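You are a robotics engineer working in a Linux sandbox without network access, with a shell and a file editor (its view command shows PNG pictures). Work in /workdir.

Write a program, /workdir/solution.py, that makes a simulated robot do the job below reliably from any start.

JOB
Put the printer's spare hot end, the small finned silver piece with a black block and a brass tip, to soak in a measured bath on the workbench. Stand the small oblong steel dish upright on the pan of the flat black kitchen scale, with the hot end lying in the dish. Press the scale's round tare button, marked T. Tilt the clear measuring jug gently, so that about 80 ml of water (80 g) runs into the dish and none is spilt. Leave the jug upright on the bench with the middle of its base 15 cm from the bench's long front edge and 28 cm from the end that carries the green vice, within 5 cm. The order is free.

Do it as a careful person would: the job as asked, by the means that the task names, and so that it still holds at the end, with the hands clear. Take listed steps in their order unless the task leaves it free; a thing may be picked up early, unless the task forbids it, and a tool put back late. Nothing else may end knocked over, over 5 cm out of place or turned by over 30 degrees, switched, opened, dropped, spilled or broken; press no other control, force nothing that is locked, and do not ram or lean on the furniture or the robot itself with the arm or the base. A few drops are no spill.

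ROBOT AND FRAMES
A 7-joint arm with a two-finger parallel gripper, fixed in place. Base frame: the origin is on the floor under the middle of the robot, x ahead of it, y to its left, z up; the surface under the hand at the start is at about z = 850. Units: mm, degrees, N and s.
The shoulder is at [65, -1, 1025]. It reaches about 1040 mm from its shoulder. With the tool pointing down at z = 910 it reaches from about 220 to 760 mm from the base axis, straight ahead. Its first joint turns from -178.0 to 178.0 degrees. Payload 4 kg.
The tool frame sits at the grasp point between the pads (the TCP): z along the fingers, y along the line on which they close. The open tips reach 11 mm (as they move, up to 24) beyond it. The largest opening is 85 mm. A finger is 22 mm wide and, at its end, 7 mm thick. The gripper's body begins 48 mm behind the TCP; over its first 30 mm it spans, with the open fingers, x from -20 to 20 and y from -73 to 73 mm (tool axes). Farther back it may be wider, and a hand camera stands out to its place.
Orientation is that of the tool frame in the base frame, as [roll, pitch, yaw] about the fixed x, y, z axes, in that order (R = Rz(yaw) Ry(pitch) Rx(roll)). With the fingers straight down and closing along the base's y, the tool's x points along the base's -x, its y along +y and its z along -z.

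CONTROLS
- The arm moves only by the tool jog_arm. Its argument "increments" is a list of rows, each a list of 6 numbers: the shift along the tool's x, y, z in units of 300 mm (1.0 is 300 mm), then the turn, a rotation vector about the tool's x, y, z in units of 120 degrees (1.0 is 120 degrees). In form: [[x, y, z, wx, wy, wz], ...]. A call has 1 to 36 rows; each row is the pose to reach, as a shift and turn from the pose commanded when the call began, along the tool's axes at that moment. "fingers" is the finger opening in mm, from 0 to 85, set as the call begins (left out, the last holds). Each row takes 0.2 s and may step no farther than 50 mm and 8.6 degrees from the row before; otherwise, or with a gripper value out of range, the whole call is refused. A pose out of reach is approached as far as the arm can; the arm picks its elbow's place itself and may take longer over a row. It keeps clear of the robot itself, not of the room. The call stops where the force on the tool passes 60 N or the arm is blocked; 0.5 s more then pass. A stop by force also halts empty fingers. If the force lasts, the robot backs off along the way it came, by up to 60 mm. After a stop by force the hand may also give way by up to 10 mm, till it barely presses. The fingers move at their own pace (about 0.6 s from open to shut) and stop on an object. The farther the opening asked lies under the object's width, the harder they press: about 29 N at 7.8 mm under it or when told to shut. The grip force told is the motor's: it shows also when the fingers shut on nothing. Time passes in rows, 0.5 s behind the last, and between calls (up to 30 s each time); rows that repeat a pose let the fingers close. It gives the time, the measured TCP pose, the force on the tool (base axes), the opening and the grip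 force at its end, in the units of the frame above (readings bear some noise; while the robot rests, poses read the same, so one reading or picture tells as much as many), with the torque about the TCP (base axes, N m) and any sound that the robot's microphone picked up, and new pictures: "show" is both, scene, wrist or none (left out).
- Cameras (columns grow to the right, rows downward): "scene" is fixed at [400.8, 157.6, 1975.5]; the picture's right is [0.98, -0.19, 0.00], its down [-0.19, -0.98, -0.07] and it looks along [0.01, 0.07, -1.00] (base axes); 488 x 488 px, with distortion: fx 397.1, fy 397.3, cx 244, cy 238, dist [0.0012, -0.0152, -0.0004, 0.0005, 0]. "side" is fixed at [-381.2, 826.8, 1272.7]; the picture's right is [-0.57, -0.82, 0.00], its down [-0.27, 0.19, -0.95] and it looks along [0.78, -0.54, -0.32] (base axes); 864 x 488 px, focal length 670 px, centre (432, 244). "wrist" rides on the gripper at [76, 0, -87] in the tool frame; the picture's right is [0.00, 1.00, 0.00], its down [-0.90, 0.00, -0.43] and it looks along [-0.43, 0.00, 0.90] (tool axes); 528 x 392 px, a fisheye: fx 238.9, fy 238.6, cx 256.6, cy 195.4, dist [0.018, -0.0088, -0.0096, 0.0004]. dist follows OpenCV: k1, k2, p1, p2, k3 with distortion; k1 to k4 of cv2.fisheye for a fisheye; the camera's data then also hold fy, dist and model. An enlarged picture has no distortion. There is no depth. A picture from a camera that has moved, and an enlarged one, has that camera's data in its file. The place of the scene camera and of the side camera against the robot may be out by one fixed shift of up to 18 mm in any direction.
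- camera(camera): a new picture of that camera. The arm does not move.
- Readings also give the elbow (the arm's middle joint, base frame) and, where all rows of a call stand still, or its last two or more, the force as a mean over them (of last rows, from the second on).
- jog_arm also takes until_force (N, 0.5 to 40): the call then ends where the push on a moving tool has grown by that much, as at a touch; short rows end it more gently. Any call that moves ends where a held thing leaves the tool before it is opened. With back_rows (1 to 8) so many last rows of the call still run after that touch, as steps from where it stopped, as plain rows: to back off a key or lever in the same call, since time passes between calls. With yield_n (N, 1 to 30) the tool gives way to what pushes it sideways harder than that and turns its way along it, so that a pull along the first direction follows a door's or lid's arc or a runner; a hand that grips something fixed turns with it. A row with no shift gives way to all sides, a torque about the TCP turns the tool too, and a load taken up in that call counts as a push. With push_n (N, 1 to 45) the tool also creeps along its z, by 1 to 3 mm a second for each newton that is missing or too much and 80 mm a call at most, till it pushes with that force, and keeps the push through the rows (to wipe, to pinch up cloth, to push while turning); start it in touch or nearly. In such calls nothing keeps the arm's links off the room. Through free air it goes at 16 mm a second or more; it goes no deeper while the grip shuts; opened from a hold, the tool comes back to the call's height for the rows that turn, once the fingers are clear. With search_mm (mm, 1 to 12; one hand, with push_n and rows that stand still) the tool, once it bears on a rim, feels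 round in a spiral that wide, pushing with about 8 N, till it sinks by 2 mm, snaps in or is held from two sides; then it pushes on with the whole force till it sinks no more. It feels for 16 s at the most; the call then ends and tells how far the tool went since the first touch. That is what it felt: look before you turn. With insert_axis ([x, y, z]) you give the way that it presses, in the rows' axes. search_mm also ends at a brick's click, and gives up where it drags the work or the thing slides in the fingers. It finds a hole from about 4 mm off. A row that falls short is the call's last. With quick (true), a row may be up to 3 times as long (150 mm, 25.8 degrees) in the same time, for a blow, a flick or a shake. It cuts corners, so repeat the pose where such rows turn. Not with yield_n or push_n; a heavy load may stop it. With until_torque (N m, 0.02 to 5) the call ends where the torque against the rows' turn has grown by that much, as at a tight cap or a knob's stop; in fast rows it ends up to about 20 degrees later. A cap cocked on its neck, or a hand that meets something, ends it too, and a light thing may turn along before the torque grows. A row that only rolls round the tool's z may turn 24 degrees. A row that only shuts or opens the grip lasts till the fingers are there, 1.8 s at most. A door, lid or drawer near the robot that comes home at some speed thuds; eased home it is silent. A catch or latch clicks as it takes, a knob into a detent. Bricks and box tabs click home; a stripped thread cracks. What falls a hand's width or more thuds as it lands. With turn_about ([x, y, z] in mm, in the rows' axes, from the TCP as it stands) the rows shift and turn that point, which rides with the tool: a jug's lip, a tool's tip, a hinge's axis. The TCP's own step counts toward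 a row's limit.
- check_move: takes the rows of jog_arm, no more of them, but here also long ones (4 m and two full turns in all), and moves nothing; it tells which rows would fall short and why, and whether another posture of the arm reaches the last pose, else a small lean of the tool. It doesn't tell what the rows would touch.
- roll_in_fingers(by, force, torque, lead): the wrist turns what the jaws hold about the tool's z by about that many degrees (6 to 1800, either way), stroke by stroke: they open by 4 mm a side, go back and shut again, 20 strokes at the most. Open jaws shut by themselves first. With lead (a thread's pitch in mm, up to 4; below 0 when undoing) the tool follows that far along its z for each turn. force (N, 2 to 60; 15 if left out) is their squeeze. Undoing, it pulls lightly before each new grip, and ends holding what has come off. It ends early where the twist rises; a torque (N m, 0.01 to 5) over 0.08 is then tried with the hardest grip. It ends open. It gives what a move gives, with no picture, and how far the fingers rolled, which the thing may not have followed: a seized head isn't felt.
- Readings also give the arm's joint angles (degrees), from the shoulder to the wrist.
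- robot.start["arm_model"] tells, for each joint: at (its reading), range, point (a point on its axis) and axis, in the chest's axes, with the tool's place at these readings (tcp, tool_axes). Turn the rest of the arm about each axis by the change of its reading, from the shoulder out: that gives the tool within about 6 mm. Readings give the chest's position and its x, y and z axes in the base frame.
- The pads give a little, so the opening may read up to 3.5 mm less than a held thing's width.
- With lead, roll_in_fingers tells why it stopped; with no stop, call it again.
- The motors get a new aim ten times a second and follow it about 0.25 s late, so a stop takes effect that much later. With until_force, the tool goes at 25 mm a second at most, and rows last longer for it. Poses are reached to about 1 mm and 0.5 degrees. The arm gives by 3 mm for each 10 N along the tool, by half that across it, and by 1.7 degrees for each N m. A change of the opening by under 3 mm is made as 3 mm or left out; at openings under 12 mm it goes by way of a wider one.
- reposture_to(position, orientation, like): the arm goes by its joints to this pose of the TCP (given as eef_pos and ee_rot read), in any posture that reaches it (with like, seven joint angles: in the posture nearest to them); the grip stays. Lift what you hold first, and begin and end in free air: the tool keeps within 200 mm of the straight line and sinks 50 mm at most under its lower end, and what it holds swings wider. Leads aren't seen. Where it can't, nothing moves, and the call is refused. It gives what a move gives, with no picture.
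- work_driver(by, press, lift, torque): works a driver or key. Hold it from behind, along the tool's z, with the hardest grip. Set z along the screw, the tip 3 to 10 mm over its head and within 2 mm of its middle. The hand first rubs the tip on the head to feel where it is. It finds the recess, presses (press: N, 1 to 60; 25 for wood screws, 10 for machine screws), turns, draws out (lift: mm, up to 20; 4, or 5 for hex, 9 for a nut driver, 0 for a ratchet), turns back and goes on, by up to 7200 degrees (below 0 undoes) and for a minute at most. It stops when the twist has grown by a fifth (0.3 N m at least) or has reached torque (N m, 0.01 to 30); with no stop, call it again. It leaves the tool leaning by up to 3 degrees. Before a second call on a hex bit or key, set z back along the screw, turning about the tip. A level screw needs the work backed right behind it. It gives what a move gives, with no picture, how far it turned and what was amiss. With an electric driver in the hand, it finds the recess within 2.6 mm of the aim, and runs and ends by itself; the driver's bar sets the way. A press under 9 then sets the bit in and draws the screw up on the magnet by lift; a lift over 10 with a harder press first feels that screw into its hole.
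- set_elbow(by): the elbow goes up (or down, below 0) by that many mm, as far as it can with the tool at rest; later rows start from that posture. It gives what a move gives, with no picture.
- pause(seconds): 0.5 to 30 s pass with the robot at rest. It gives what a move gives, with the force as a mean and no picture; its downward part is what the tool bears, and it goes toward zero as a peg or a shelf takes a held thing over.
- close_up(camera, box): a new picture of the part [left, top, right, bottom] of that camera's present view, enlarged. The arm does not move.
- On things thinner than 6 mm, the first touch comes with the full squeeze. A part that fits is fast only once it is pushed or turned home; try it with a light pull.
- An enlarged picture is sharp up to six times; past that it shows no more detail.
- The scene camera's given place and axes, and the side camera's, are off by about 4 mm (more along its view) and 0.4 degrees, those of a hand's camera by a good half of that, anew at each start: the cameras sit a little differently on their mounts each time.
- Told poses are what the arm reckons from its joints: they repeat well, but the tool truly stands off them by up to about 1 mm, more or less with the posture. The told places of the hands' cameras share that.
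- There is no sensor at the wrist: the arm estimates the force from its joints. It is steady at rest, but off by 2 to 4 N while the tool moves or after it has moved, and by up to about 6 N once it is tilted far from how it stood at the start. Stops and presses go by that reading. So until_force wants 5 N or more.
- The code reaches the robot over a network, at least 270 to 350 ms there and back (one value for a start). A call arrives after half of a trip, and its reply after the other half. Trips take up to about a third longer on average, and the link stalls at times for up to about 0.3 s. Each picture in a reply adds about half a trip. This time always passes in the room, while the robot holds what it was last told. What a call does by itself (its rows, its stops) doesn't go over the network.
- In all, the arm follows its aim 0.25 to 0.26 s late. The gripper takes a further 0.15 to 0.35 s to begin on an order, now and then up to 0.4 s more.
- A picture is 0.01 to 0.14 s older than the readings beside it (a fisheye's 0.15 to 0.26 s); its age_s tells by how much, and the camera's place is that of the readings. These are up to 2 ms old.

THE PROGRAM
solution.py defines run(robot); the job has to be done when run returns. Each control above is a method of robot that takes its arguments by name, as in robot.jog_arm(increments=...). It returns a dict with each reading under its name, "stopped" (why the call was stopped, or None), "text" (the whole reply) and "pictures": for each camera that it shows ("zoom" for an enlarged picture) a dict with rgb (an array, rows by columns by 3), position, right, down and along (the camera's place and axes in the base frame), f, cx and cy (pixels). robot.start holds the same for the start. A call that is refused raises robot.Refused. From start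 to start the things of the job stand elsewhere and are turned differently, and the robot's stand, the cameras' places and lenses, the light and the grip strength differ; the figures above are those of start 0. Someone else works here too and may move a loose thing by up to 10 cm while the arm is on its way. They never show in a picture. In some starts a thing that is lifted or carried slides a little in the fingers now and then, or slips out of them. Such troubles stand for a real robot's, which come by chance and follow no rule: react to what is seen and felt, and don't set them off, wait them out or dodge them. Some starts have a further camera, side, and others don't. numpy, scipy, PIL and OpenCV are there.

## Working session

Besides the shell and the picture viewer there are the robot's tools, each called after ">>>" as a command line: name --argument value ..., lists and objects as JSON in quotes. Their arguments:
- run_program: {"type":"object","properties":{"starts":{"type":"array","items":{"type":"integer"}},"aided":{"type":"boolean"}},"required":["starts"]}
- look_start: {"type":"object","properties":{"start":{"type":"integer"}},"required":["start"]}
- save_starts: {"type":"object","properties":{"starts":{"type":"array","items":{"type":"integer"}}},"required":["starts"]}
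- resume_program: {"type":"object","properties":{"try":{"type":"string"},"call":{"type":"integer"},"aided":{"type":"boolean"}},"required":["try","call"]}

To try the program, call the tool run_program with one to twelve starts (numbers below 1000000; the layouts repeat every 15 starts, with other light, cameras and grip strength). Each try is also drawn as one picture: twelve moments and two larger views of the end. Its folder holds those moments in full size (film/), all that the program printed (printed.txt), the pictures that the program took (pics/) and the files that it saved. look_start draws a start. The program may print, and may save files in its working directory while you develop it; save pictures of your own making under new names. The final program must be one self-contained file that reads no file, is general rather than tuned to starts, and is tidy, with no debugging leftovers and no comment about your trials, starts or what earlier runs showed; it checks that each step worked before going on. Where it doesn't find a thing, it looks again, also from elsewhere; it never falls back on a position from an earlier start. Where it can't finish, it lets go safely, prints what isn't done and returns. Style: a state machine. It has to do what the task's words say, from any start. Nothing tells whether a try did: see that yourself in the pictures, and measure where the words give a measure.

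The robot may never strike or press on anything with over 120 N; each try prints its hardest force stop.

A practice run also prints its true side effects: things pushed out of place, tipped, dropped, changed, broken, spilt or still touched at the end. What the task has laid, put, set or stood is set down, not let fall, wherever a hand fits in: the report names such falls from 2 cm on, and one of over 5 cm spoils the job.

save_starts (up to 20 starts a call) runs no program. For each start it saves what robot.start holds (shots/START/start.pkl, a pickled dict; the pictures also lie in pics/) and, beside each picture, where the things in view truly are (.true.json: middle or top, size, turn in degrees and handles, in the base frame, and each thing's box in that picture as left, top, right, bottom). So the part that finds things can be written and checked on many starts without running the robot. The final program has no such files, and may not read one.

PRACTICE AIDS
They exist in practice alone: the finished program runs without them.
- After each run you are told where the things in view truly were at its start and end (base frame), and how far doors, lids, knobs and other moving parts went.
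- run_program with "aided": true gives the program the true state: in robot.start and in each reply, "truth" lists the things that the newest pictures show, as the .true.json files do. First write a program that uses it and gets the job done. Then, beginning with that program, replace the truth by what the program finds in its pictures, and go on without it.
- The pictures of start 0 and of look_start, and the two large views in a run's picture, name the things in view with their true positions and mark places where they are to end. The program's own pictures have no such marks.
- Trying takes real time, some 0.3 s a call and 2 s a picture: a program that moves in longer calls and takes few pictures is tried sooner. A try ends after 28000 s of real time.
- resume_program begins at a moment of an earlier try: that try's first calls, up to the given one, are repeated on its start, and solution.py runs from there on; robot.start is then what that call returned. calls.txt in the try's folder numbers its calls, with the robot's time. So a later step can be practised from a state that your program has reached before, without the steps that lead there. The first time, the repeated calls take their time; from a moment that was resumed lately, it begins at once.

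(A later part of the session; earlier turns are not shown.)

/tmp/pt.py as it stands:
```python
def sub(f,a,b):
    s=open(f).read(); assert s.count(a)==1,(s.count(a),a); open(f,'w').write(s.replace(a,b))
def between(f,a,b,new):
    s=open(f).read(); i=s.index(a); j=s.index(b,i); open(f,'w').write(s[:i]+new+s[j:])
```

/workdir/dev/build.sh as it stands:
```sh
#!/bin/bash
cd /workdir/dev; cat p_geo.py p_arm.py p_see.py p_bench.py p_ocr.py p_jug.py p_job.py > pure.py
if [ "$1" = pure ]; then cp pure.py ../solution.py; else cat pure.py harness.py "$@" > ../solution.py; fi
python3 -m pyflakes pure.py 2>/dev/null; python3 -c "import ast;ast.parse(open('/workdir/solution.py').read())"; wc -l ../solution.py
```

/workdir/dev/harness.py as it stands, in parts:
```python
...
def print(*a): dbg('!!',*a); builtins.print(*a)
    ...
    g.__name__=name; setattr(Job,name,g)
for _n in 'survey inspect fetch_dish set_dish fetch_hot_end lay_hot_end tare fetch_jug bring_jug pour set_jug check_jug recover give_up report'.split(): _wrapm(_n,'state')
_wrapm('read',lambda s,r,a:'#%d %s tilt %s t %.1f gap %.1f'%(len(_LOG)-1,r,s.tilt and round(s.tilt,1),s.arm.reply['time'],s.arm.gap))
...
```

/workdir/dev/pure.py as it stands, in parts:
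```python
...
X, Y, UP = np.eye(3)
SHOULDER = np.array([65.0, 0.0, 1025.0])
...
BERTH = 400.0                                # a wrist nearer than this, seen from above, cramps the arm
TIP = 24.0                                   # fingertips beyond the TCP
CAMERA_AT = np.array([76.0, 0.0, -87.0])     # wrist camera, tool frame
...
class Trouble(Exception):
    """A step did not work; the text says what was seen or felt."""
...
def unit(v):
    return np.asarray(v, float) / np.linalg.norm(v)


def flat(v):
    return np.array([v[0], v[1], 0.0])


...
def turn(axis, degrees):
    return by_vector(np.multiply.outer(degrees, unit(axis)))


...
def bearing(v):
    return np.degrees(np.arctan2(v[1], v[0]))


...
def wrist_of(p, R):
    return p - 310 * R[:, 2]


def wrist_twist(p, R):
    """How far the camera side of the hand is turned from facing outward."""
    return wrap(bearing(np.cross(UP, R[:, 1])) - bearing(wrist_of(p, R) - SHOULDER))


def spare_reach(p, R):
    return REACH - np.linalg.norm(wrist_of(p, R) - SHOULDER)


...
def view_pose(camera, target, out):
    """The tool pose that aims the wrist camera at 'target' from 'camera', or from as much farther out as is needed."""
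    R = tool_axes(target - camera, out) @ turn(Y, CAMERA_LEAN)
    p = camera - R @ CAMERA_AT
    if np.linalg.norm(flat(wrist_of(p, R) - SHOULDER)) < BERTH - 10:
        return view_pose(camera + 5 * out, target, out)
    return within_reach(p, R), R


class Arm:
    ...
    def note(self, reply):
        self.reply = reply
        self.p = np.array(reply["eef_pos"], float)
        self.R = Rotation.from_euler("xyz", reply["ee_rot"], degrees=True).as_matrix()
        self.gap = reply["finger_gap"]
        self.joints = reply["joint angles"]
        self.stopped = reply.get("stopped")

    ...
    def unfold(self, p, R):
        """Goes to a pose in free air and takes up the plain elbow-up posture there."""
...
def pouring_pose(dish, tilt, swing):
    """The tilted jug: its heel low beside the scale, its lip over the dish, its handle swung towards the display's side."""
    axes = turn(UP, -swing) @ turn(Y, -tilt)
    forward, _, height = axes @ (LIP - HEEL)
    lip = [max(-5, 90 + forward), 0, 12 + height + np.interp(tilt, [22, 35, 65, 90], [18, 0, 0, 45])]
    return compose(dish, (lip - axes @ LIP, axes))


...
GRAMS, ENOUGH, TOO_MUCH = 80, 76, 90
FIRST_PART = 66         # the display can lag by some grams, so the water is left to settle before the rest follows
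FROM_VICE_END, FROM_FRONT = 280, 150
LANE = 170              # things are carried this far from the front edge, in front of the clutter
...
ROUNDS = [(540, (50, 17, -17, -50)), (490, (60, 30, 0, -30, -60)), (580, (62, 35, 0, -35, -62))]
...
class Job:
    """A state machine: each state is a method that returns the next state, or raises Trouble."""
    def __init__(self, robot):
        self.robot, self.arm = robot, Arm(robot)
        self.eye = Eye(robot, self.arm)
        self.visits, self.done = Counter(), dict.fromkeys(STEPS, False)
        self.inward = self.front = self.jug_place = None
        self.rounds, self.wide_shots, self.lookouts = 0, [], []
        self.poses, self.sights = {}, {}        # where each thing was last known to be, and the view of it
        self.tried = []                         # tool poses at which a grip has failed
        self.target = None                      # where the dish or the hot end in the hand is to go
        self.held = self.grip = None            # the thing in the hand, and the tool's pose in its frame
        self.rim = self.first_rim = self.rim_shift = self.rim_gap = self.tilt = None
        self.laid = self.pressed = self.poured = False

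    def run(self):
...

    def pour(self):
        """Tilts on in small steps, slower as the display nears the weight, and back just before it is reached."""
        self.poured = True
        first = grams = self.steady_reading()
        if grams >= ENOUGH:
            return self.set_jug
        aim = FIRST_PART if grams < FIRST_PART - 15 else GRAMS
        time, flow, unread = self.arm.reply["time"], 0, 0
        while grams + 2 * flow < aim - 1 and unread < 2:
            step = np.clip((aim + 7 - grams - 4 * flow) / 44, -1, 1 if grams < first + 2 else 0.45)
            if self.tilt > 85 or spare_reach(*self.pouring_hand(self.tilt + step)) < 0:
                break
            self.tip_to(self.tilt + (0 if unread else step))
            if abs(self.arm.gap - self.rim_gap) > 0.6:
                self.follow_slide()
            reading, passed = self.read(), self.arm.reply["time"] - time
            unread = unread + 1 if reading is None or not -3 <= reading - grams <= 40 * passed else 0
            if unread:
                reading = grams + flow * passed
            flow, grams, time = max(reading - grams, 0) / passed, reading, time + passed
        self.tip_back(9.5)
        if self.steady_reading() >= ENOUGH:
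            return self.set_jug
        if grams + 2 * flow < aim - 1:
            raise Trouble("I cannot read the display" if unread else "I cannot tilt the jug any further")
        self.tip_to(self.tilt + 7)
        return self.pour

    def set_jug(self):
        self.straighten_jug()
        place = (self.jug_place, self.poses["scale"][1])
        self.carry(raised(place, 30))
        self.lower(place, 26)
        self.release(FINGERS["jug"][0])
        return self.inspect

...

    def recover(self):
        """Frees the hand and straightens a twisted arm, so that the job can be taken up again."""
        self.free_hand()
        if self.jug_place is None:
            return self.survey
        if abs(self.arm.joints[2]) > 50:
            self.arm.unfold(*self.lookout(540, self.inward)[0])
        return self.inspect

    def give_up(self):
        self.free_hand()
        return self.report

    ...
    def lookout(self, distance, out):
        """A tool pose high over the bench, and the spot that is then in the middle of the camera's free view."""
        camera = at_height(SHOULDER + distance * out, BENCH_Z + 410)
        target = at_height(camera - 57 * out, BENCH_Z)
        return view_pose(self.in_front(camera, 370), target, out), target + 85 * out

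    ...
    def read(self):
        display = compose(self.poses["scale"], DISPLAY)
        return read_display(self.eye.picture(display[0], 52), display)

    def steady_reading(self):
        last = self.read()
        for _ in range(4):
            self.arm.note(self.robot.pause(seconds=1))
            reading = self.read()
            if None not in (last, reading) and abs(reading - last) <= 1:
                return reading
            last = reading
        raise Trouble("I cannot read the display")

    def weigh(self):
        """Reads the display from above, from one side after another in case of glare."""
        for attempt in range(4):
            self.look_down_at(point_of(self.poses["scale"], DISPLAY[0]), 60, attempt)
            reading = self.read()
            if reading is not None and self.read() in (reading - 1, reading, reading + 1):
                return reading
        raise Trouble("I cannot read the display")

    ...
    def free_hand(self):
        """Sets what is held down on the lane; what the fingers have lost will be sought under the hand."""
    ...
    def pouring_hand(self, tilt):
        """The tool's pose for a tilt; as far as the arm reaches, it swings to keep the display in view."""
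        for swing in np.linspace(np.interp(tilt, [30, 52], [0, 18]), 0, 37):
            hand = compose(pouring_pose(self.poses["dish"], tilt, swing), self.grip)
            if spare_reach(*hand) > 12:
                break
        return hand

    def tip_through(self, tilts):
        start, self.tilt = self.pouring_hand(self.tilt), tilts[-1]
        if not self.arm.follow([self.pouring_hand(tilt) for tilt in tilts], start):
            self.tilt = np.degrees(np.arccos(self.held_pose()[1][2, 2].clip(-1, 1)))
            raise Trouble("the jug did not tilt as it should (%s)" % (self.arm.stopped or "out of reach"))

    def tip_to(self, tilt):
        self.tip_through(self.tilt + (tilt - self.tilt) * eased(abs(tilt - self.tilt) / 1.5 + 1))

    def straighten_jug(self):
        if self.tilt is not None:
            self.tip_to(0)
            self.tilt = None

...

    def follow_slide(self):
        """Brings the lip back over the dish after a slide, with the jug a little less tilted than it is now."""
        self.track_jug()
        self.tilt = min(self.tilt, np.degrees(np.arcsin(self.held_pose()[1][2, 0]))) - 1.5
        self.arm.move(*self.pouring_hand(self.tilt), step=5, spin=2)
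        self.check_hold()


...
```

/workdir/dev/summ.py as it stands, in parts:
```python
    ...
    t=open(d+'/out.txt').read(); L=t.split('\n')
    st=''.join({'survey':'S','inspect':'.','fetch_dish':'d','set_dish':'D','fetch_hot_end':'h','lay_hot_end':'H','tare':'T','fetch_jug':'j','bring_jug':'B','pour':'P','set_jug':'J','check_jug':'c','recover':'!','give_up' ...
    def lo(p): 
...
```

```bash
cd /workdir/dev; for f in p_*.py; do cp $f /tmp/${f%.py}_v3.py; done; cat /tmp/pt.py; cat > /tmp/patch4.py <<'E'
exec(open('/tmp/pt.py').read())
sub('p_geo.py','''TIP = 24.0 ''','''MAST_BEARING = 82.0                          # farther to the left, the raised arm meets the robot's mast
TIP = 24.0 ''')
sub('p_arm.py','''    """The tool pose that aims the wrist camera at 'target' from 'camera', or from as much farther out as is needed."""''','''    """The tool pose that aims the wrist camera at 'target' from 'camera', or from near it if the arm needs room."""''')
sub('p_arm.py','''    if np.linalg.norm(flat(wrist_of(p, R) - SHOULDER)) < BERTH - 10:
        return view_pose(camera + 5 * out, target, out)
''','''    wrist = flat(wrist_of(p, R) - SHOULDER)
    if np.linalg.norm(wrist) < BERTH - 10:
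        return view_pose(camera + 5 * out, target, out)
    if bearing(wrist) > MAST_BEARING:
        return view_pose(camera + 5 * np.cross(out, UP), target, out)
''')
sub('p_jug.py','lip = [max(-5, 90 + forward), 0, 12','lip = [max(-12, 90 + forward), 2, 12')
sub('p_job.py','''FIRST_PART = 66         # the display can lag by some grams, so the water is left to settle before the rest follows
''','''FIRST_PART = 73         # the display lags behind a stream, so the water is left to settle before the rest follows
GRAMS_PER_DEGREE = 15.5
''')
sub('p_job.py','''        self.rim = self.first_rim = self.rim_shift = self.rim_gap = self.tilt = None
''','''        self.rim = self.first_rim = self.rim_shift = self.rim_gap = self.tilt = None
        self.grams = self.flow = 0              # on the display, and its rise per second
''')
between('p_job.py','    def pour(self):','    def set_jug(self):','''    def pour(self):
        """Finds the tilt at which the water starts, and pours most of it in one stream, as a trickle clings to the jug."""
        self.poured = True
        first = self.settle()
        if first < FIRST_PART - 35:
            while self.grams < first + 2:
                self.tip_on(1)
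            self.tip_on(np.interp(self.grams - first, [4, 25], [2.5, 0.5]))
            self.tip_back(after=(FIRST_PART - self.grams - 1.3 * self.flow) / GRAMS_PER_DEGREE)
        return self.top_up

    def top_up(self):
        """Tilts on in small steps, slower as the display nears the weight, and back just before it is reached."""
        first = self.settle()
        if first >= ENOUGH:
            return self.set_jug
        self.tip_to(self.tilt + 7.5)
        while self.grams + 2 * self.flow < GRAMS - 1:
            self.tip_on(min((GRAMS + 9 - self.grams - 4 * self.flow) / 40, 1 if self.grams < first + 2 else 0.5))
        self.tip_back()
        return self.top_up

''')
between('p_job.py','    def recover(self):','    def give_up(self):','''    def recover(self):
        """Frees the hand and straightens a blocked or twisted arm, so that the job can be taken up again."""
        blocked = "blocked" in (self.arm.stopped or "")
        self.free_hand()
        if self.inward is not None and (blocked or abs(self.arm.joints[2]) > 50):
            self.arm.unfold(*self.lookout(540, self.inward)[0])
        return self.survey if self.jug_place is None else self.inspect

''')
between('p_job.py','    def steady_reading(self):','    def weigh(self):','''    def settle(self):
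        """Waits until the display is steady, and tells the weight."""
        last = self.read()
        for _ in range(4):
            self.arm.note(self.robot.pause(seconds=1))
            reading = self.read()
            if None not in (last, reading) and abs(reading - last) <= 1:
                self.grams, self.flow = reading, 0
                return reading
            last = reading
        raise Trouble("I cannot read the display")

''')
between('p_job.py','    def straighten_jug(self):','    def follow_slide(self):','''    def tip_on(self, by):
        """Tilts a little further, and notes the weight and the flow."""
        if self.tilt > 85 or spare_reach(*self.pouring_hand(self.tilt + by)) < 0:
            raise Trouble("I cannot tilt the jug any further")
        began = self.arm.reply["time"]
        self.tip_to(self.tilt + by)
        if abs(self.arm.gap - self.rim_gap) > 0.25:
            self.follow_slide()
        passed = self.arm.reply["time"] - began
        for _ in range(3):
            reading = self.read()
            if reading is not None and -3 <= reading - self.grams <= 30 * passed:
                self.grams, self.flow = reading, max(reading - self.grams, 0) / passed
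                return
        raise Trouble("I cannot read the display")

    def tip_back(self, after=0):
        """Keeps the stream going for 'after' more degrees, and cuts it off."""
        onward = np.arange(0.125, after, 0.125)
        back = onward.max(initial=0) - np.array([1.6, 4.2, 6.8, 8.5, 9.5, 10])
        self.tip_through(self.tilt + np.r_[onward, back])

    def straighten_jug(self):
        if self.tilt is not None:
            self.tip_to(0)
            self.tilt = None

''')
sub('harness.py','bring_jug pour set_jug','bring_jug pour top_up set_jug')
sub('summ.py',"'pour':'P',","'pour':'P','top_up':'t',")
E
python3 /tmp/patch4.py; ./build.sh; grep -n "steady_reading\|def pour\b" p_*.py | grep -v old | grep -v _v1; cat > pr.sh <<'E'
for d in $(ls -d /workdir/runs/$1*); do echo -n "$(basename $d): "; grep -E "read #|== pour|== top_up|== set_jug|track_jug|^!!" $d/out.txt | awk '/== pour/{printf "|P| "; f=1; p=-1; next} /== top_up/{printf "|t| "; next} /^!!/{if(f)printf "! "; next} /track_jug/{if(f==1)printf "~ "; next} /== set_jug/{if(f)printf "|J| "; f=2*(f>0); next} f{ if($3!=p && $3!="0") printf "%s@%s ", $3,$5; else if ($3!="0") printf ". "; p=$3}'; echo; done
E
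python3 - <<'E'
exec(open('pure.py').read())
np.set_printoptions(precision=0,suppress=True)
class J: pass
j=Job.__new__(Job); j.inward=unit([1,1,0]); j.front=200
for d,bs in ROUNDS:
    for b in bs[:2]:
        (p,R),m=j.lookout(d,turn(UP,b)@j.inward); w=wrist_of(p,R)-SHOULDER; print(d,b,p,w,round(bearing(w)),R[:,2]*100,round(wrist_twist(p,R)),round(spare_reach(p,R)))
E
```

```text
def sub(f,a,b):
    s=open(f).read(); assert s.count(a)==1,(s.count(a),a); open(f,'w').write(s.replace(a,b))
def between(f,a,b,new):
    s=open(f).read(); i=s.index(a); j=s.index(b,i); open(f,'w').write(s[:i]+new+s[j:])
1310 ../solution.py
p_job.py:245:    def pour(self):
540 50 [  70.  497. 1155.] [ 59. 406. 422.] 82 [-18.  29. -94.] 13 143
540 17 [ 297.  436. 1154.] [188. 353. 424.] 62 [ 14.  27. -95.] 0 149
490 60 [  28.  474. 1161.] [ 61. 422. 426.] 82 [-32.  17. -93.] 23 129
490 30 [ 186.  451. 1158.] [102. 380. 434.] 75 [  6.  23. -97.] 0 146
580 62 [  13.  544. 1160.] [ 71. 480. 412.] 82 [-39.  20. -90.] 25 95
580 35 [ 158.  526. 1154.] [ 76. 433. 424.] 80 [  5.  30. -95.] 0 121
```

>>> run_program --starts '[53,54,55,56,57,58,63,64,65,66,25,49]' --aided true

```text
start 53: the program ran to its end; ended at 405 s after 199 calls; force stops 0; side effects: none; picture: runs/041_start53/film.png
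truly, at the start (base frame, mm): spare hot end middle [599.0, 203.0, 861.0], turned 35.0 degrees; steel dish middle [513.0, 106.0, 864.0], turned -128.0 degrees; kitchen scale tare button middle [242.0, 494.0, 869.0], slid to -0.0 (shut 0.0, open 2.0); measuring jug middle [721.0, 156.0, 922.0], turned -45.0 degrees; workbench top [438.0, 311.0, 850.0], turned -135.0 degrees; kitchen scale pan top [276.0, 606.0, 868.0], turned -45.0 degrees; nail brush middle [488.0, 262.0, 867.0], turned -53.0 degrees; small bolt middle [620.0, 116.0, 854.0], turned 65.0 degrees; purple battery cell middle [584.0, 291.0, 859.0], turned -142.0 degrees; green battery cell middle [549.0, 327.0, 859.0], turned -130.0 degrees; printed gear middle [707.0, 35.0, 854.0], turned -135.0 degrees
truly, at the end (base frame, mm): spare hot end middle [271.0, 614.0, 883.0], turned 134.0 degrees; steel dish middle [276.0, 611.0, 882.0], turned -46.0 degrees; kitchen scale tare button middle [242.0, 494.0, 869.0], slid to -0.0 (shut 0.0, open 2.0); measuring jug middle [648.0, -105.0, 922.0], turned -42.0 degrees; workbench top [438.0, 311.0, 850.0], turned -135.0 degrees; kitchen scale pan top [276.0, 606.0, 868.0], turned -45.0 degrees; printed gear middle [707.0, 35.0, 854.0], turned -135.0 degrees; small bolt middle [620.0, 116.0, 854.0], turned 65.0 degrees; felt applicator middle [799.0, 21.0, 872.0], turned -125.0 degrees; sponge middle [816.0, -63.0, 866.0]; nail brush middle [488.0, 262.0, 867.0], turned -53.0 degrees
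truly, parts that move: kitchen scale tare button slides from 0 (shut) to 2 (open) mm: -0 at the start, -0 to 1.5 on the way, -0 at the end; bath dial turns from 0 (shut) to 120 (open) degrees: 0 at the start, 0 to 0 on the way, 0 at the end; soldering dial turns from 0 (shut) to 220 (open) degrees: 0 at the start, 0 to 0 on the way, 0 at the end; hot plate dial turns from 0 (shut) to 220 (open) degrees: 0 at the start, 0 to 0 on the way, 0 at the end; dryer dial turns from 0 (shut) to 270 (open) degrees: 0 at the start, 0 to 0 on the way, 0 at the end; dryer lid turns from 0 (shut) to 100 (open) degrees: -0 at the start, -0 to -0 on the way, -0 at the end; vice jaw slides from 0 (shut) to 80 (open) mm: -0 at the start, -0 to -0 on the way, -0 at the end
The job is done.

start 54: the program ran to its end; ended at 538 s after 267 calls; force stops 0; side effects: loose bolt was pushed out of place; picture: runs/041_start54/film.png
truly, at the start (base frame, mm): spare hot end middle [597.0, 197.0, 861.0], turned -105.0 degrees; steel dish middle [468.0, 134.0, 864.0], turned 122.0 degrees; kitchen scale tare button middle [242.0, 494.0, 869.0], slid to -0.0 (shut 0.0, open 2.0); measuring jug middle [721.0, 156.0, 922.0], turned -45.0 degrees; workbench top [438.0, 311.0, 850.0], turned -135.0 degrees; kitchen scale pan top [276.0, 606.0, 868.0], turned -45.0 degrees; green circuit board middle [382.0, 431.0, 858.0], turned -135.0 degrees; blue circuit board middle [435.0, 378.0, 858.0], turned -125.0 degrees; nail brush middle [488.0, 262.0, 867.0], turned -53.0 degrees; half printed block middle [421.0, 520.0, 858.0], turned -108.0 degrees; green battery cell middle [549.0, 327.0, 859.0], turned -130.0 degrees; kitchen scale middle [264.0, 593.0, 859.0],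 turned -45.0 degrees; solder wire dispenser middle [529.0, 383.0, 858.0], turned -132.0 degrees; cordless soldering iron middle [580.0, 524.0, 1029.0], turned -135.0 degrees; solder paste tin middle [475.0, 515.0, 858.0], turned -45.0 degrees; purple battery cell middle [584.0, 291.0, 859.0], turned -142.0 degrees
truly, at the end (base frame, mm): spare hot end middle [283.0, 619.0, 883.0], turned -45.0 degrees; steel dish middle [287.0, 614.0, 882.0], turned -45.0 degrees; kitchen scale tare button middle [242.0, 494.0, 869.0], slid to -0.0 (shut 0.0, open 2.0); measuring jug middle [656.0, -115.0, 922.0], turned -49.0 degrees; workbench top [438.0, 311.0, 850.0], turned -135.0 degrees; kitchen scale pan top [276.0, 606.0, 868.0], turned -45.0 degrees; small bolt middle [593.0, 92.0, 854.0], turned 14.0 degrees; printed gear middle [707.0, 35.0, 854.0], turned -135.0 degrees; sponge middle [816.0, -63.0, 866.0]; felt applicator middle [799.0, 21.0, 872.0], turned -125.0 degrees; nail brush middle [488.0, 262.0, 867.0], turned -53.0 degrees
truly, parts that move: kitchen scale tare button slides from 0 (shut) to 2 (open) mm: -0 at the start, -0 to 1.5 on the way, -0 at the end; dryer dial turns from 0 (shut) to 270 (open) degrees: 0 at the start, 0 to 0 on the way, 0 at the end; hot plate dial turns from 0 (shut) to 220 (open) degrees: 0 at the start, 0 to 0 on the way, 0 at the end; soldering dial turns from 0 (shut) to 220 (open) degrees: 0 at the start, 0 to 0 on the way, 0 at the end; bath dial turns from 0 (shut) to 120 (open) degrees: 0 at the start, 0 to 0 on the way, 0 at the end; sprung charger contact slides from 0 (shut) to 5 (open) mm: -0 at the start, -0 to -0 on the way, -0 at the end; dryer lid turns from 0 (shut) to 100 (open) degrees: -0 at the start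, -0 to -0 on the way, -0 at the end; vice jaw slides from 0 (shut) to 80 (open) mm: -0 at the start, -0 to -0 on the way, -0 at the end
set dish: the hand did not get where it was sent (stopped in row 21: the held thing left the tool; the commanded pose is now the measured one)
lay hot end: the hand did not get where it was sent (stopped in row 18: the held thing left the tool; the commanded pose is now the measured one)
bring jug: the jug has slid too far in the fingers
The job is done.

start 55: the program ran to its end; ended at 551 s after 256 calls; force stops 0; side effects: flux dish was dropped, not set down; hot end was dropped, not set down; steel dish was let fall 16 cm into its place; picture: runs/041_start55/film.png
truly, at the start (base frame, mm): spare hot end middle [527.0, 267.0, 861.0], turned -105.0 degrees; steel dish middle [389.0, 216.0, 864.0], turned -23.0 degrees; kitchen scale tare button middle [171.0, 564.0, 869.0], slid to -0.0 (shut 0.0, open 2.0); measuring jug middle [650.0, 226.0, 922.0], turned -45.0 degrees; workbench top [368.0, 382.0, 850.0], turned -135.0 degrees; kitchen scale pan top [206.0, 677.0, 868.0], turned -45.0 degrees; small bolt middle [550.0, 187.0, 854.0], turned 65.0 degrees; printed gear middle [636.0, 106.0, 854.0], turned -135.0 degrees; felt applicator middle [728.0, 92.0, 872.0], turned -125.0 degrees; nail brush middle [417.0, 332.0, 867.0], turned -53.0 degrees; sponge middle [745.0, 7.0, 866.0]; purple battery cell middle [514.0, 362.0, 859.0], turned -142.0 degrees; green battery cell middle [479.0, 397.0, 859.0], turned -130.0 degrees; bath dial middle [752.0, 272.0, 887.0], turned to 0.0 degrees (shut 0.0, open 120.0); bed glue tin middle [788.0, 173.0, 860.0], turned -135.0 degrees; red wire end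 middle [346.0, 383.0, 851.0], turned -75.0 degrees
truly, at the end (base frame, mm): spare hot end middle [228.0, 667.0, 883.0], turned -76.0 degrees; steel dish middle [211.0, 684.0, 882.0], turned 135.0 degrees; kitchen scale tare button middle [171.0, 564.0, 869.0], slid to -0.0 (shut 0.0, open 2.0); measuring jug middle [577.0, -29.0, 922.0], turned -38.0 degrees; workbench top [368.0, 382.0, 850.0], turned -135.0 degrees; kitchen scale pan top [206.0, 677.0, 868.0], turned -45.0 degrees; printed gear middle [636.0, 106.0, 854.0], turned -135.0 degrees; small bolt middle [550.0, 187.0, 854.0], turned 65.0 degrees; sponge middle [745.0, 7.0, 866.0]; felt applicator middle [728.0, 92.0, 872.0], turned -125.0 degrees; bed glue tin middle [788.0, 173.0, 860.0], turned -135.0 degrees
truly, parts that move: kitchen scale tare button slides from 0 (shut) to 2 (open) mm: -0 at the start, -0 to 1.5 on the way, -0 at the end; bath dial turns from 0 (shut) to 120 (open) degrees: 0 at the start, 0 to 0 on the way, 0 at the end; dryer dial turns from 0 (shut) to 270 (open) degrees: 0 at the start, 0 to 0 on the way, 0 at the end; hot plate dial turns from 0 (shut) to 220 (open) degrees: 0 at the start, 0 to 0 on the way, 0 at the end; soldering dial turns from 0 (shut) to 220 (open) degrees: 0 at the start, 0 to 0 on the way, 0 at the end; dryer lid turns from 0 (shut) to 100 (open) degrees: -0 at the start, -0 to -0 on the way, -0 at the end; vice jaw slides from 0 (shut) to 80 (open) mm: -0 at the start, -0 to -0 on the way, -0 at the end
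fetch dish: the fingers met something on their way down to the dish
fetch dish: the hand did not get where it was sent (stopped in row 5: the held thing left the tool; the commanded pose is now the measured one)
The job is done.

start 56: the program ran to its end; ended at 404 s after 210 calls; force stops 0; side effects: none; picture: runs/041_start56/film.png
truly, at the start (base frame, mm): spare hot end middle [550.0, 244.0, 861.0], turned 141.0 degrees; steel dish middle [622.0, 304.0, 864.0], turned -139.0 degrees; kitchen scale tare button middle [206.0, 529.0, 869.0], slid to -0.0 (shut 0.0, open 2.0); measuring jug middle [686.0, 191.0, 922.0], turned -45.0 degrees; workbench top [403.0, 347.0, 850.0], turned -135.0 degrees; kitchen scale pan top [241.0, 641.0, 868.0], turned -45.0 degrees; nail brush middle [452.0, 297.0, 867.0], turned -53.0 degrees
truly, at the end (base frame, mm): spare hot end middle [254.0, 652.0, 883.0], turned 135.0 degrees; steel dish middle [257.0, 649.0, 882.0], turned -44.0 degrees; kitchen scale tare button middle [206.0, 529.0, 869.0], slid to -0.0 (shut 0.0, open 2.0); measuring jug middle [618.0, -64.0, 922.0], turned -40.0 degrees; workbench top [403.0, 347.0, 850.0], turned -135.0 degrees; kitchen scale pan top [241.0, 641.0, 868.0], turned -45.0 degrees; printed gear middle [672.0, 71.0, 854.0], turned -135.0 degrees; small bolt middle [585.0, 151.0, 854.0], turned 65.0 degrees; sponge middle [781.0, -28.0, 866.0]; felt applicator middle [764.0, 57.0, 872.0], turned -125.0 degrees
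truly, parts that move: kitchen scale tare button slides from 0 (shut) to 2 (open) mm: -0 at the start, -0 to 1.5 on the way, -0 at the end; bath dial turns from 0 (shut) to 120 (open) degrees: 0 at the start, 0 to 0 on the way, 0 at the end; soldering dial turns from 0 (shut) to 220 (open) degrees: 0 at the start, 0 to 0 on the way, 0 at the end; dryer dial turns from 0 (shut) to 270 (open) degrees: 0 at the start, 0 to 0 on the way, 0 at the end; hot plate dial turns from 0 (shut) to 220 (open) degrees: 0 at the start, 0 to 0 on the way, 0 at the end; sprung charger contact slides from 0 (shut) to 5 (open) mm: -0 at the start, -0 to -0 on the way, -0 at the end; vice jaw slides from 0 (shut) to 80 (open) mm: -0 at the start, -0 to -0 on the way, -0 at the end
The job is done.

start 57: the program ran to its end; ended at 406 s after 204 calls; force stops 0; side effects: none; picture: runs/041_start57/film.png
truly, at the start (base frame, mm): spare hot end middle [525.0, 282.0, 861.0], turned -100.0 degrees; steel dish middle [373.0, 263.0, 864.0], turned -50.0 degrees; kitchen scale tare button middle [171.0, 564.0, 869.0], slid to -0.0 (shut 0.0, open 2.0); measuring jug middle [650.0, 226.0, 922.0], turned -45.0 degrees; workbench top [368.0, 382.0, 850.0], turned -135.0 degrees; kitchen scale pan top [206.0, 677.0, 868.0], turned -45.0 degrees; nail brush middle [417.0, 332.0, 867.0], turned -53.0 degrees; purple battery cell middle [514.0, 362.0, 859.0], turned -142.0 degrees; green battery cell middle [479.0, 397.0, 859.0], turned -130.0 degrees; blue circuit board middle [364.0, 449.0, 858.0], turned -125.0 degrees; small bolt middle [550.0, 187.0, 854.0], turned 65.0 degrees; solder wire dispenser middle [458.0, 454.0, 858.0], turned -132.0 degrees; cordless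 soldering iron middle [509.0, 594.0, 1029.0], turned -135.0 degrees; green circuit board middle [311.0, 502.0, 858.0], turned -135.0 degrees; soldering dial middle [485.0, 533.0, 886.0], turned to 0.0 degrees (shut 0.0, open 220.0); small bolt middle [226.0, 490.0, 854.0], turned -115.0 degrees
truly, at the end (base frame, mm): spare hot end middle [211.0, 691.0, 883.0], turned 134.0 degrees; steel dish middle [216.0, 685.0, 882.0], turned -45.0 degrees; kitchen scale tare button middle [171.0, 564.0, 869.0], slid to -0.0 (shut 0.0, open 2.0); measuring jug middle [593.0, -21.0, 922.0], turned -46.0 degrees; workbench top [368.0, 382.0, 850.0], turned -135.0 degrees; kitchen scale pan top [206.0, 677.0, 868.0], turned -45.0 degrees; printed gear middle [636.0, 106.0, 854.0], turned -135.0 degrees; small bolt middle [550.0, 187.0, 854.0], turned 65.0 degrees; sponge middle [745.0, 7.0, 866.0]; felt applicator middle [728.0, 92.0, 872.0], turned -125.0 degrees; bed glue tin middle [788.0, 173.0, 860.0], turned -135.0 degrees; bath dial middle [752.0, 272.0, 887.0], turned to 0.0 degrees (shut 0.0, open 120.0)
truly, parts that move: kitchen scale tare button slides from 0 (shut) to 2 (open) mm: -0 at the start, -0 to 1.5 on the way, -0 at the end; soldering dial turns from 0 (shut) to 220 (open) degrees: 0 at the start, 0 to 0 on the way, 0 at the end; bath dial turns from 0 (shut) to 120 (open) degrees: 0 at the start, 0 to 0 on the way, 0 at the end; dryer dial turns from 0 (shut) to 270 (open) degrees: 0 at the start, 0 to 0 on the way, 0 at the end; hot plate dial turns from 0 (shut) to 220 (open) degrees: 0 at the start, 0 to 0 on the way, 0 at the end; sprung charger contact slides from 0 (shut) to 5 (open) mm: -0 at the start, -0 to -0 on the way, -0 at the end;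 vice jaw slides from 0 (shut) to 80 (open) mm: -0 at the start, -0 to -0 on the way, -0 at the end
The job is done.

start 58: the program ran to its end; ended at 601 s after 300 calls; force stops 0; side effects: none; picture: runs/041_start58/film.png
truly, at the start (base frame, mm): spare hot end middle [562.0, 232.0, 861.0], turned -105.0 degrees; steel dish middle [466.0, 121.0, 864.0], turned 171.0 degrees; kitchen scale tare button middle [206.0, 529.0, 869.0], slid to -0.0 (shut 0.0, open 2.0); measuring jug middle [686.0, 191.0, 922.0], turned -45.0 degrees; workbench top [403.0, 347.0, 850.0], turned -135.0 degrees; kitchen scale pan top [241.0, 641.0, 868.0], turned -45.0 degrees; small bolt middle [261.0, 455.0, 854.0], turned -115.0 degrees; small bolt middle [273.0, 492.0, 854.0], turned -5.0 degrees; green circuit board middle [346.0, 467.0, 858.0], turned -135.0 degrees; red wire end middle [381.0, 347.0, 851.0], turned -75.0 degrees; blue wire end middle [315.0, 535.0, 851.0], turned -120.0 degrees; blue circuit board middle [399.0, 414.0, 858.0], turned -125.0 degrees; kitchen scale middle [228.0, 629.0, 859.0], turned -45.0 degrees; nail brush middle [452.0, 297.0, 867.0], turned -53.0 degrees; half printed block middle [385.0, 555.0, 858.0], turned -108.0 degrees
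truly, at the end (base frame, mm): spare hot end middle [253.0, 657.0, 883.0], turned -42.0 degrees; steel dish middle [256.0, 650.0, 882.0], turned -45.0 degrees; kitchen scale tare button middle [206.0, 529.0, 869.0], slid to -0.0 (shut 0.0, open 2.0); measuring jug middle [621.0, -72.0, 922.0], turned -47.0 degrees; workbench top [403.0, 347.0, 850.0], turned -135.0 degrees; kitchen scale pan top [241.0, 641.0, 868.0], turned -45.0 degrees; printed gear middle [672.0, 71.0, 854.0], turned -135.0 degrees; small bolt middle [585.0, 151.0, 854.0], turned 65.0 degrees; sponge middle [781.0, -28.0, 866.0]; felt applicator middle [764.0, 57.0, 872.0], turned -125.0 degrees; bed glue tin middle [824.0, 138.0, 860.0], turned -135.0 degrees
truly, parts that move: kitchen scale tare button slides from 0 (shut) to 2 (open) mm: -0 at the start, -0 to 1.5 on the way, -0 at the end; dryer dial turns from 0 (shut) to 270 (open) degrees: 0 at the start, 0 to 0 on the way, 0 at the end; hot plate dial turns from 0 (shut) to 220 (open) degrees: 0 at the start, 0 to 0 on the way, 0 at the end; soldering dial turns from 0 (shut) to 220 (open) degrees: 0 at the start, 0 to 0 on the way, 0 at the end; bath dial turns from 0 (shut) to 120 (open) degrees: 0 at the start, 0 to 0 on the way, 0 at the end; sprung charger contact slides from 0 (shut) to 5 (open) mm: -0 at the start, -0 to -0 on the way, -0 at the end; vice jaw slides from 0 (shut) to 80 (open) mm: -0 at the start, -0 to -0 on the way, -0 at the end
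set dish: the hand did not get where it was sent (stopped in row 8: the held thing left the tool; the commanded pose is now the measured one)
lay hot end: the hand did not get where it was sent (stopped in row 11: the held thing left the tool; the commanded pose is now the measured one)
lay hot end: the hand did not get where it was sent (stopped in row 4: the held thing left the tool; the commanded pose is now the measured one)
bring jug: the jug has slid too far in the fingers
The job is done.

start 63: the program ran to its end; ended at 601 s after 306 calls; force stops 0; side effects: wire end was pushed out of place; loose bolt was pushed out of place; loose bolt was pushed out of place; picture: runs/041_start63/film.png
truly, at the start (base frame, mm): spare hot end middle [597.0, 267.0, 861.0], turned -105.0 degrees; steel dish middle [482.0, 190.0, 864.0], turned 9.0 degrees; kitchen scale tare button middle [242.0, 564.0, 869.0], slid to -0.0 (shut 0.0, open 2.0); measuring jug middle [721.0, 226.0, 922.0], turned -45.0 degrees; workbench top [438.0, 382.0, 850.0], turned -135.0 degrees; kitchen scale pan top [276.0, 677.0, 868.0], turned -45.0 degrees; green circuit board middle [382.0, 502.0, 858.0], turned -135.0 degrees; blue circuit board middle [435.0, 449.0, 858.0], turned -125.0 degrees; nail brush middle [488.0, 332.0, 867.0], turned -53.0 degrees
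truly, at the end (base frame, mm): spare hot end middle [270.0, 689.0, 883.0], turned -42.0 degrees; steel dish middle [276.0, 685.0, 882.0], turned 135.0 degrees; kitchen scale tare button middle [241.0, 565.0, 869.0], slid to -0.0 (shut 0.0, open 2.0); measuring jug middle [651.0, -21.0, 922.0], turned -36.0 degrees; workbench top [438.0, 382.0, 850.0], turned -135.0 degrees; kitchen scale pan top [276.0, 677.0, 868.0], turned -45.0 degrees; printed gear middle [707.0, 106.0, 854.0], turned -135.0 degrees; small bolt middle [618.0, 185.0, 854.0], turned 62.0 degrees; sponge middle [816.0, 7.0, 866.0]; felt applicator middle [799.0, 92.0, 872.0], turned -125.0 degrees; nail brush middle [488.0, 332.0, 867.0], turned -53.0 degrees
truly, parts that move: kitchen scale tare button slides from 0 (shut) to 2 (open) mm: -0 at the start, -0 to 1.5 on the way, -0 at the end; dryer dial turns from 0 (shut) to 270 (open) degrees: 0 at the start, 0 to 0 on the way, 0 at the end; bath dial turns from 0 (shut) to 120 (open) degrees: 0 at the start, 0 to 0 on the way, 0 at the end; hot plate dial turns from 0 (shut) to 220 (open) degrees: 0 at the start, 0 to 0 on the way, 0 at the end; soldering dial turns from 0 (shut) to 220 (open) degrees: 0 at the start, 0 to 0 on the way, 0 at the end; dryer lid turns from 0 (shut) to 100 (open) degrees: -0 at the start, -0 to -0 on the way, -0 at the end; vice jaw slides from 0 (shut) to 80 (open) mm: -0 at the start, -0 to -0 on the way, -0 at the end
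bring jug: the jug has slid too far in the fingers
bring jug: the jug has slid too far in the fingers
The job is done.

start 64: the program ran to its end; ended at 425 s after 237 calls; force stops 0; side effects: none; picture: runs/041_start64/film.png
truly, at the start (base frame, mm): spare hot end middle [633.0, 232.0, 861.0], turned -105.0 degrees; steel dish middle [555.0, 138.0, 864.0], turned 164.0 degrees; kitchen scale tare button middle [277.0, 529.0, 869.0], slid to -0.0 (shut 0.0, open 2.0); measuring jug middle [757.0, 191.0, 922.0], turned -45.0 degrees; workbench top [474.0, 347.0, 850.0], turned -135.0 degrees; kitchen scale pan top [312.0, 641.0, 868.0], turned -45.0 degrees; nail brush middle [523.0, 297.0, 867.0], turned -53.0 degrees; green circuit board middle [417.0, 467.0, 858.0], turned -135.0 degrees; blue circuit board middle [470.0, 414.0, 858.0], turned -125.0 degrees; green battery cell middle [585.0, 362.0, 859.0], turned -130.0 degrees; half printed block middle [456.0, 555.0, 858.0], turned -108.0 degrees; solder wire dispenser middle [564.0, 419.0, 858.0], turned -132.0 degrees; purple battery cell middle [620.0, 327.0, 859.0], turned -142.0 degrees
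truly, at the end (base frame, mm): spare hot end middle [312.0, 651.0, 883.0], turned -44.0 degrees; steel dish middle [317.0, 646.0, 882.0], turned -45.0 degrees; kitchen scale tare button middle [277.0, 529.0, 869.0], slid to -0.0 (shut 0.0, open 2.0); measuring jug middle [691.0, -66.0, 922.0], turned -45.0 degrees; workbench top [474.0, 347.0, 850.0], turned -135.0 degrees; kitchen scale pan top [312.0, 641.0, 868.0], turned -45.0 degrees; printed gear middle [742.0, 71.0, 854.0], turned -135.0 degrees; small bolt middle [656.0, 151.0, 854.0], turned 65.0 degrees; felt applicator middle [834.0, 57.0, 872.0], turned -125.0 degrees; sponge middle [851.0, -28.0, 866.0]; nail brush middle [523.0, 297.0, 867.0], turned -53.0 degrees
truly, parts that move: kitchen scale tare button slides from 0 (shut) to 2 (open) mm: -0 at the start, -0 to 1.5 on the way, -0 at the end; dryer dial turns from 0 (shut) to 270 (open) degrees: 0 at the start, 0 to 0 on the way, 0 at the end; hot plate dial turns from 0 (shut) to 220 (open) degrees: 0 at the start, 0 to 0 on the way, 0 at the end; bath dial turns from 0 (shut) to 120 (open) degrees: 0 at the start, 0 to 0 on the way, 0 at the end; soldering dial turns from 0 (shut) to 220 (open) degrees: 0 at the start, 0 to 0 on the way, 0 at the end; sprung charger contact slides from 0 (shut) to 5 (open) mm: -0 at the start, -0 to -0 on the way, -0 at the end; dryer lid turns from 0 (shut) to 100 (open) degrees: -0 at the start, -0 to -0 on the way, -0 at the end; vice jaw slides from 0 (shut) to 80 (open) mm: -0 at the start, -0 to -0 on the way, -0 at the end
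The job is done.

start 65: the program ran to its end; ended at 417 s after 218 calls; force stops 0; side effects: none; picture: runs/041_start65/film.png
truly, at the start (base frame, mm): spare hot end middle [501.0, 273.0, 861.0], turned -60.0 degrees; steel dish middle [587.0, 340.0, 864.0], turned -139.0 degrees; kitchen scale tare button middle [171.0, 564.0, 869.0], slid to -0.0 (shut 0.0, open 2.0); measuring jug middle [650.0, 226.0, 922.0], turned -45.0 degrees; workbench top [368.0, 382.0, 850.0], turned -135.0 degrees; kitchen scale pan top [206.0, 677.0, 868.0], turned -45.0 degrees; small bolt middle [226.0, 490.0, 854.0], turned -115.0 degrees; small bolt middle [237.0, 527.0, 854.0], turned -5.0 degrees; green circuit board middle [311.0, 502.0, 858.0], turned -135.0 degrees; blue circuit board middle [364.0, 449.0, 858.0], turned -125.0 degrees; blue wire end middle [280.0, 570.0, 851.0], turned -120.0 degrees; nail brush middle [417.0, 332.0, 867.0], turned -53.0 degrees; kitchen scale middle [193.0, 664.0, 859.0], turned -45.0 degrees; half printed block middle [350.0, 591.0, 858.0], turned -108.0 degrees; yellow wire end middle [406.0, 520.0, 851.0], turned -25.0 degrees; small bolt middle [45.0, 676.0, 854.0], turned -60.0 degrees
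truly, at the end (base frame, mm): spare hot end middle [215.0, 687.0, 883.0], turned 138.0 degrees; steel dish middle [218.0, 683.0, 882.0], turned -43.0 degrees; kitchen scale tare button middle [171.0, 564.0, 869.0], slid to -0.0 (shut 0.0, open 2.0); measuring jug middle [584.0, -40.0, 922.0], turned -45.0 degrees; workbench top [368.0, 382.0, 850.0], turned -135.0 degrees; kitchen scale pan top [206.0, 677.0, 868.0], turned -45.0 degrees; printed gear middle [636.0, 106.0, 854.0], turned -135.0 degrees; sponge middle [745.0, 7.0, 866.0]; small bolt middle [550.0, 187.0, 854.0], turned 65.0 degrees; felt applicator middle [728.0, 92.0, 872.0], turned -125.0 degrees; bed glue tin middle [788.0, 173.0, 860.0], turned -135.0 degrees
truly, parts that move: kitchen scale tare button slides from 0 (shut) to 2 (open) mm: -0 at the start, -0 to 1.5 on the way, -0 at the end; dryer dial turns from 0 (shut) to 270 (open) degrees: 0 at the start, 0 to 0 on the way, 0 at the end; bath dial turns from 0 (shut) to 120 (open) degrees: 0 at the start, 0 to 0 on the way, 0 at the end; hot plate dial turns from 0 (shut) to 220 (open) degrees: 0 at the start, 0 to 0 on the way, 0 at the end; soldering dial turns from 0 (shut) to 220 (open) degrees: 0 at the start, 0 to 0 on the way, 0 at the end; sprung charger contact slides from 0 (shut) to 5 (open) mm: -0 at the start, -0 to -0 on the way, -0 at the end; vice jaw slides from 0 (shut) to 80 (open) mm: -0 at the start, -0 to -0 on the way, -0 at the end
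The job is done.

start 66: the program ran to its end; ended at 530 s after 261 calls; force stops 0; side effects: none; picture: runs/041_start66/film.png
truly, at the start (base frame, mm): spare hot end middle [597.0, 267.0, 861.0], turned -105.0 degrees; steel dish middle [452.0, 233.0, 864.0], turned 146.0 degrees; kitchen scale tare button middle [242.0, 564.0, 869.0], slid to -0.0 (shut 0.0, open 2.0); measuring jug middle [721.0, 226.0, 922.0], turned -45.0 degrees; workbench top [438.0, 382.0, 850.0], turned -135.0 degrees; kitchen scale pan top [276.0, 677.0, 868.0], turned -45.0 degrees; nail brush middle [488.0, 332.0, 867.0], turned -53.0 degrees; blue circuit board middle [435.0, 449.0, 858.0], turned -125.0 degrees; purple battery cell middle [584.0, 362.0, 859.0], turned -142.0 degrees; green battery cell middle [549.0, 397.0, 859.0], turned -130.0 degrees
truly, at the end (base frame, mm): spare hot end middle [281.0, 687.0, 883.0], turned -43.0 degrees; steel dish middle [286.0, 680.0, 882.0], turned 135.0 degrees; kitchen scale tare button middle [242.0, 564.0, 869.0], slid to -0.0 (shut 0.0, open 2.0); measuring jug middle [651.0, -24.0, 922.0], turned -38.0 degrees; workbench top [438.0, 382.0, 850.0], turned -135.0 degrees; kitchen scale pan top [276.0, 677.0, 868.0], turned -45.0 degrees; printed gear middle [707.0, 106.0, 854.0], turned -135.0 degrees; small bolt middle [620.0, 187.0, 854.0], turned 65.0 degrees; sponge middle [816.0, 7.0, 866.0]; felt applicator middle [799.0, 92.0, 872.0], turned -125.0 degrees; nail brush middle [488.0, 332.0, 867.0], turned -53.0 degrees
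truly, parts that move: kitchen scale tare button slides from 0 (shut) to 2 (open) mm: -0 at the start, -0 to 1.6 on the way, -0 at the end; soldering dial turns from 0 (shut) to 220 (open) degrees: 0 at the start, 0 to 0 on the way, 0 at the end; dryer dial turns from 0 (shut) to 270 (open) degrees: 0 at the start, 0 to 0 on the way, 0 at the end; bath dial turns from 0 (shut) to 120 (open) degrees: 0 at the start, 0 to 0 on the way, 0 at the end; hot plate dial turns from 0 (shut) to 220 (open) degrees: 0 at the start, 0 to 0 on the way, 0 at the end; vice jaw slides from 0 (shut) to 80 (open) mm: -0 at the start, -0 to -0 on the way, -0 at the end
The job is done.

start 25: the program ran to its end; ended at 1320 s after 804 calls; force stops 0; side effects: none; picture: runs/041_start25/film.png
truly, at the start (base frame, mm): spare hot end middle [527.0, 267.0, 861.0], turned -105.0 degrees; steel dish middle [389.0, 216.0, 864.0], turned -23.0 degrees; kitchen scale tare button middle [171.0, 564.0, 869.0], slid to -0.0 (shut 0.0, open 2.0); measuring jug middle [650.0, 226.0, 922.0], turned -45.0 degrees; workbench top [368.0, 382.0, 850.0], turned -135.0 degrees; kitchen scale pan top [206.0, 677.0, 868.0], turned -45.0 degrees; nail brush middle [417.0, 332.0, 867.0], turned -53.0 degrees; blue circuit board middle [364.0, 449.0, 858.0], turned -125.0 degrees; green circuit board middle [311.0, 502.0, 858.0], turned -135.0 degrees; cordless soldering iron middle [509.0, 594.0, 1029.0], turned -135.0 degrees; green battery cell middle [479.0, 397.0, 859.0], turned -130.0 degrees
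truly, at the end (base frame, mm): spare hot end middle [201.0, 684.0, 883.0], turned 133.0 degrees; steel dish middle [203.0, 686.0, 882.0], turned -47.0 degrees; kitchen scale tare button middle [171.0, 564.0, 869.0], slid to -0.0 (shut 0.0, open 2.0); measuring jug middle [577.0, -33.0, 922.0], turned -47.0 degrees; workbench top [368.0, 382.0, 850.0], turned -135.0 degrees; kitchen scale pan top [206.0, 677.0, 868.0], turned -45.0 degrees; printed gear middle [636.0, 106.0, 854.0], turned -135.0 degrees; small bolt middle [550.0, 187.0, 854.0], turned 65.0 degrees; sponge middle [745.0, 7.0, 866.0]; felt applicator middle [728.0, 92.0, 872.0], turned -125.0 degrees; bed glue tin middle [788.0, 173.0, 860.0], turned -135.0 degrees
truly, parts that move: kitchen scale tare button slides from 0 (shut) to 2 (open) mm: -0 at the start, -0 to 1.6 on the way, -0 at the end; dryer dial turns from 0 (shut) to 270 (open) degrees: 0 at the start, 0 to 0 on the way, 0 at the end; hot plate dial turns from 0 (shut) to 220 (open) degrees: 0 at the start, 0 to 0 on the way, 0 at the end; bath dial turns from 0 (shut) to 120 (open) degrees: 0 at the start, 0 to 0 on the way, 0 at the end; soldering dial turns from 0 (shut) to 220 (open) degrees: 0 at the start, 0 to 0 on the way, 0 at the end; dryer lid turns from 0 (shut) to 100 (open) degrees: -0 at the start, -0 to -0 on the way, -0 at the end; spray bottle trigger turns from 0 (shut) to 20 (open) degrees: -0 at the start, -0 to -0 on the way, -0 at the end; vice jaw slides from 0 (shut) to 80 (open) mm: -0 at the start, -0 to -0 on the way, -0 at the end
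lay hot end: the hand did not get where it was sent (stopped in row 16: the held thing left the tool; the commanded pose is now the measured one)
pour: the jug has slid too far in the fingers
fetch jug: I do not find the jug
top up: the jug has slid too far in the fingers
top up: I cannot tilt the jug any further
The job is done.

start 49: the program ran to its end; ended at 414 s after 189 calls; force stops 0; side effects: none; picture: runs/041_start49/film.png
truly, at the start (base frame, mm): spare hot end middle [633.0, 232.0, 861.0], turned -105.0 degrees; steel dish middle [555.0, 138.0, 864.0], turned 164.0 degrees; kitchen scale tare button middle [277.0, 529.0, 869.0], slid to -0.0 (shut 0.0, open 2.0); measuring jug middle [757.0, 191.0, 922.0], turned -45.0 degrees; workbench top [474.0, 347.0, 850.0], turned -135.0 degrees; kitchen scale pan top [312.0, 641.0, 868.0], turned -45.0 degrees; small bolt middle [656.0, 151.0, 854.0], turned 65.0 degrees
truly, at the end (base frame, mm): spare hot end middle [306.0, 651.0, 883.0], turned -46.0 degrees; steel dish middle [312.0, 647.0, 882.0], turned -44.0 degrees; kitchen scale tare button middle [277.0, 529.0, 869.0], slid to -0.0 (shut 0.0, open 2.0); measuring jug middle [686.0, -54.0, 922.0], turned -38.0 degrees; workbench top [474.0, 347.0, 850.0], turned -135.0 degrees; kitchen scale pan top [312.0, 641.0, 868.0], turned -45.0 degrees; printed gear middle [742.0, 71.0, 854.0], turned -135.0 degrees; small bolt middle [656.0, 151.0, 854.0], turned 65.0 degrees; felt applicator middle [834.0, 57.0, 872.0], turned -125.0 degrees; sponge middle [851.0, -28.0, 866.0]; nail brush middle [523.0, 297.0, 867.0], turned -53.0 degrees
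truly, parts that move: kitchen scale tare button slides from 0 (shut) to 2 (open) mm: -0 at the start, -0 to 1.5 on the way, -0 at the end; soldering dial turns from 0 (shut) to 220 (open) degrees: 0 at the start, 0 to 0 on the way, 0 at the end; dryer dial turns from 0 (shut) to 270 (open) degrees: 0 at the start, 0 to 0 on the way, 0 at the end; bath dial turns from 0 (shut) to 120 (open) degrees: 0 at the start, 0 to 0 on the way, 0 at the end; hot plate dial turns from 0 (shut) to 220 (open) degrees: 0 at the start, 0 to 0 on the way, 0 at the end; sprung charger contact slides from 0 (shut) to 5 (open) mm: -0 at the start, -0 to -0 on the way, -0 at the end; dryer lid turns from 0 (shut) to 100 (open) degrees: -0 at the start, -0 to -0 on the way, -0 at the end; vice jaw slides from 0 (shut) to 80 (open) mm: -0 at the start, -0 to -0 on the way, -0 at the end
The job is done.
```

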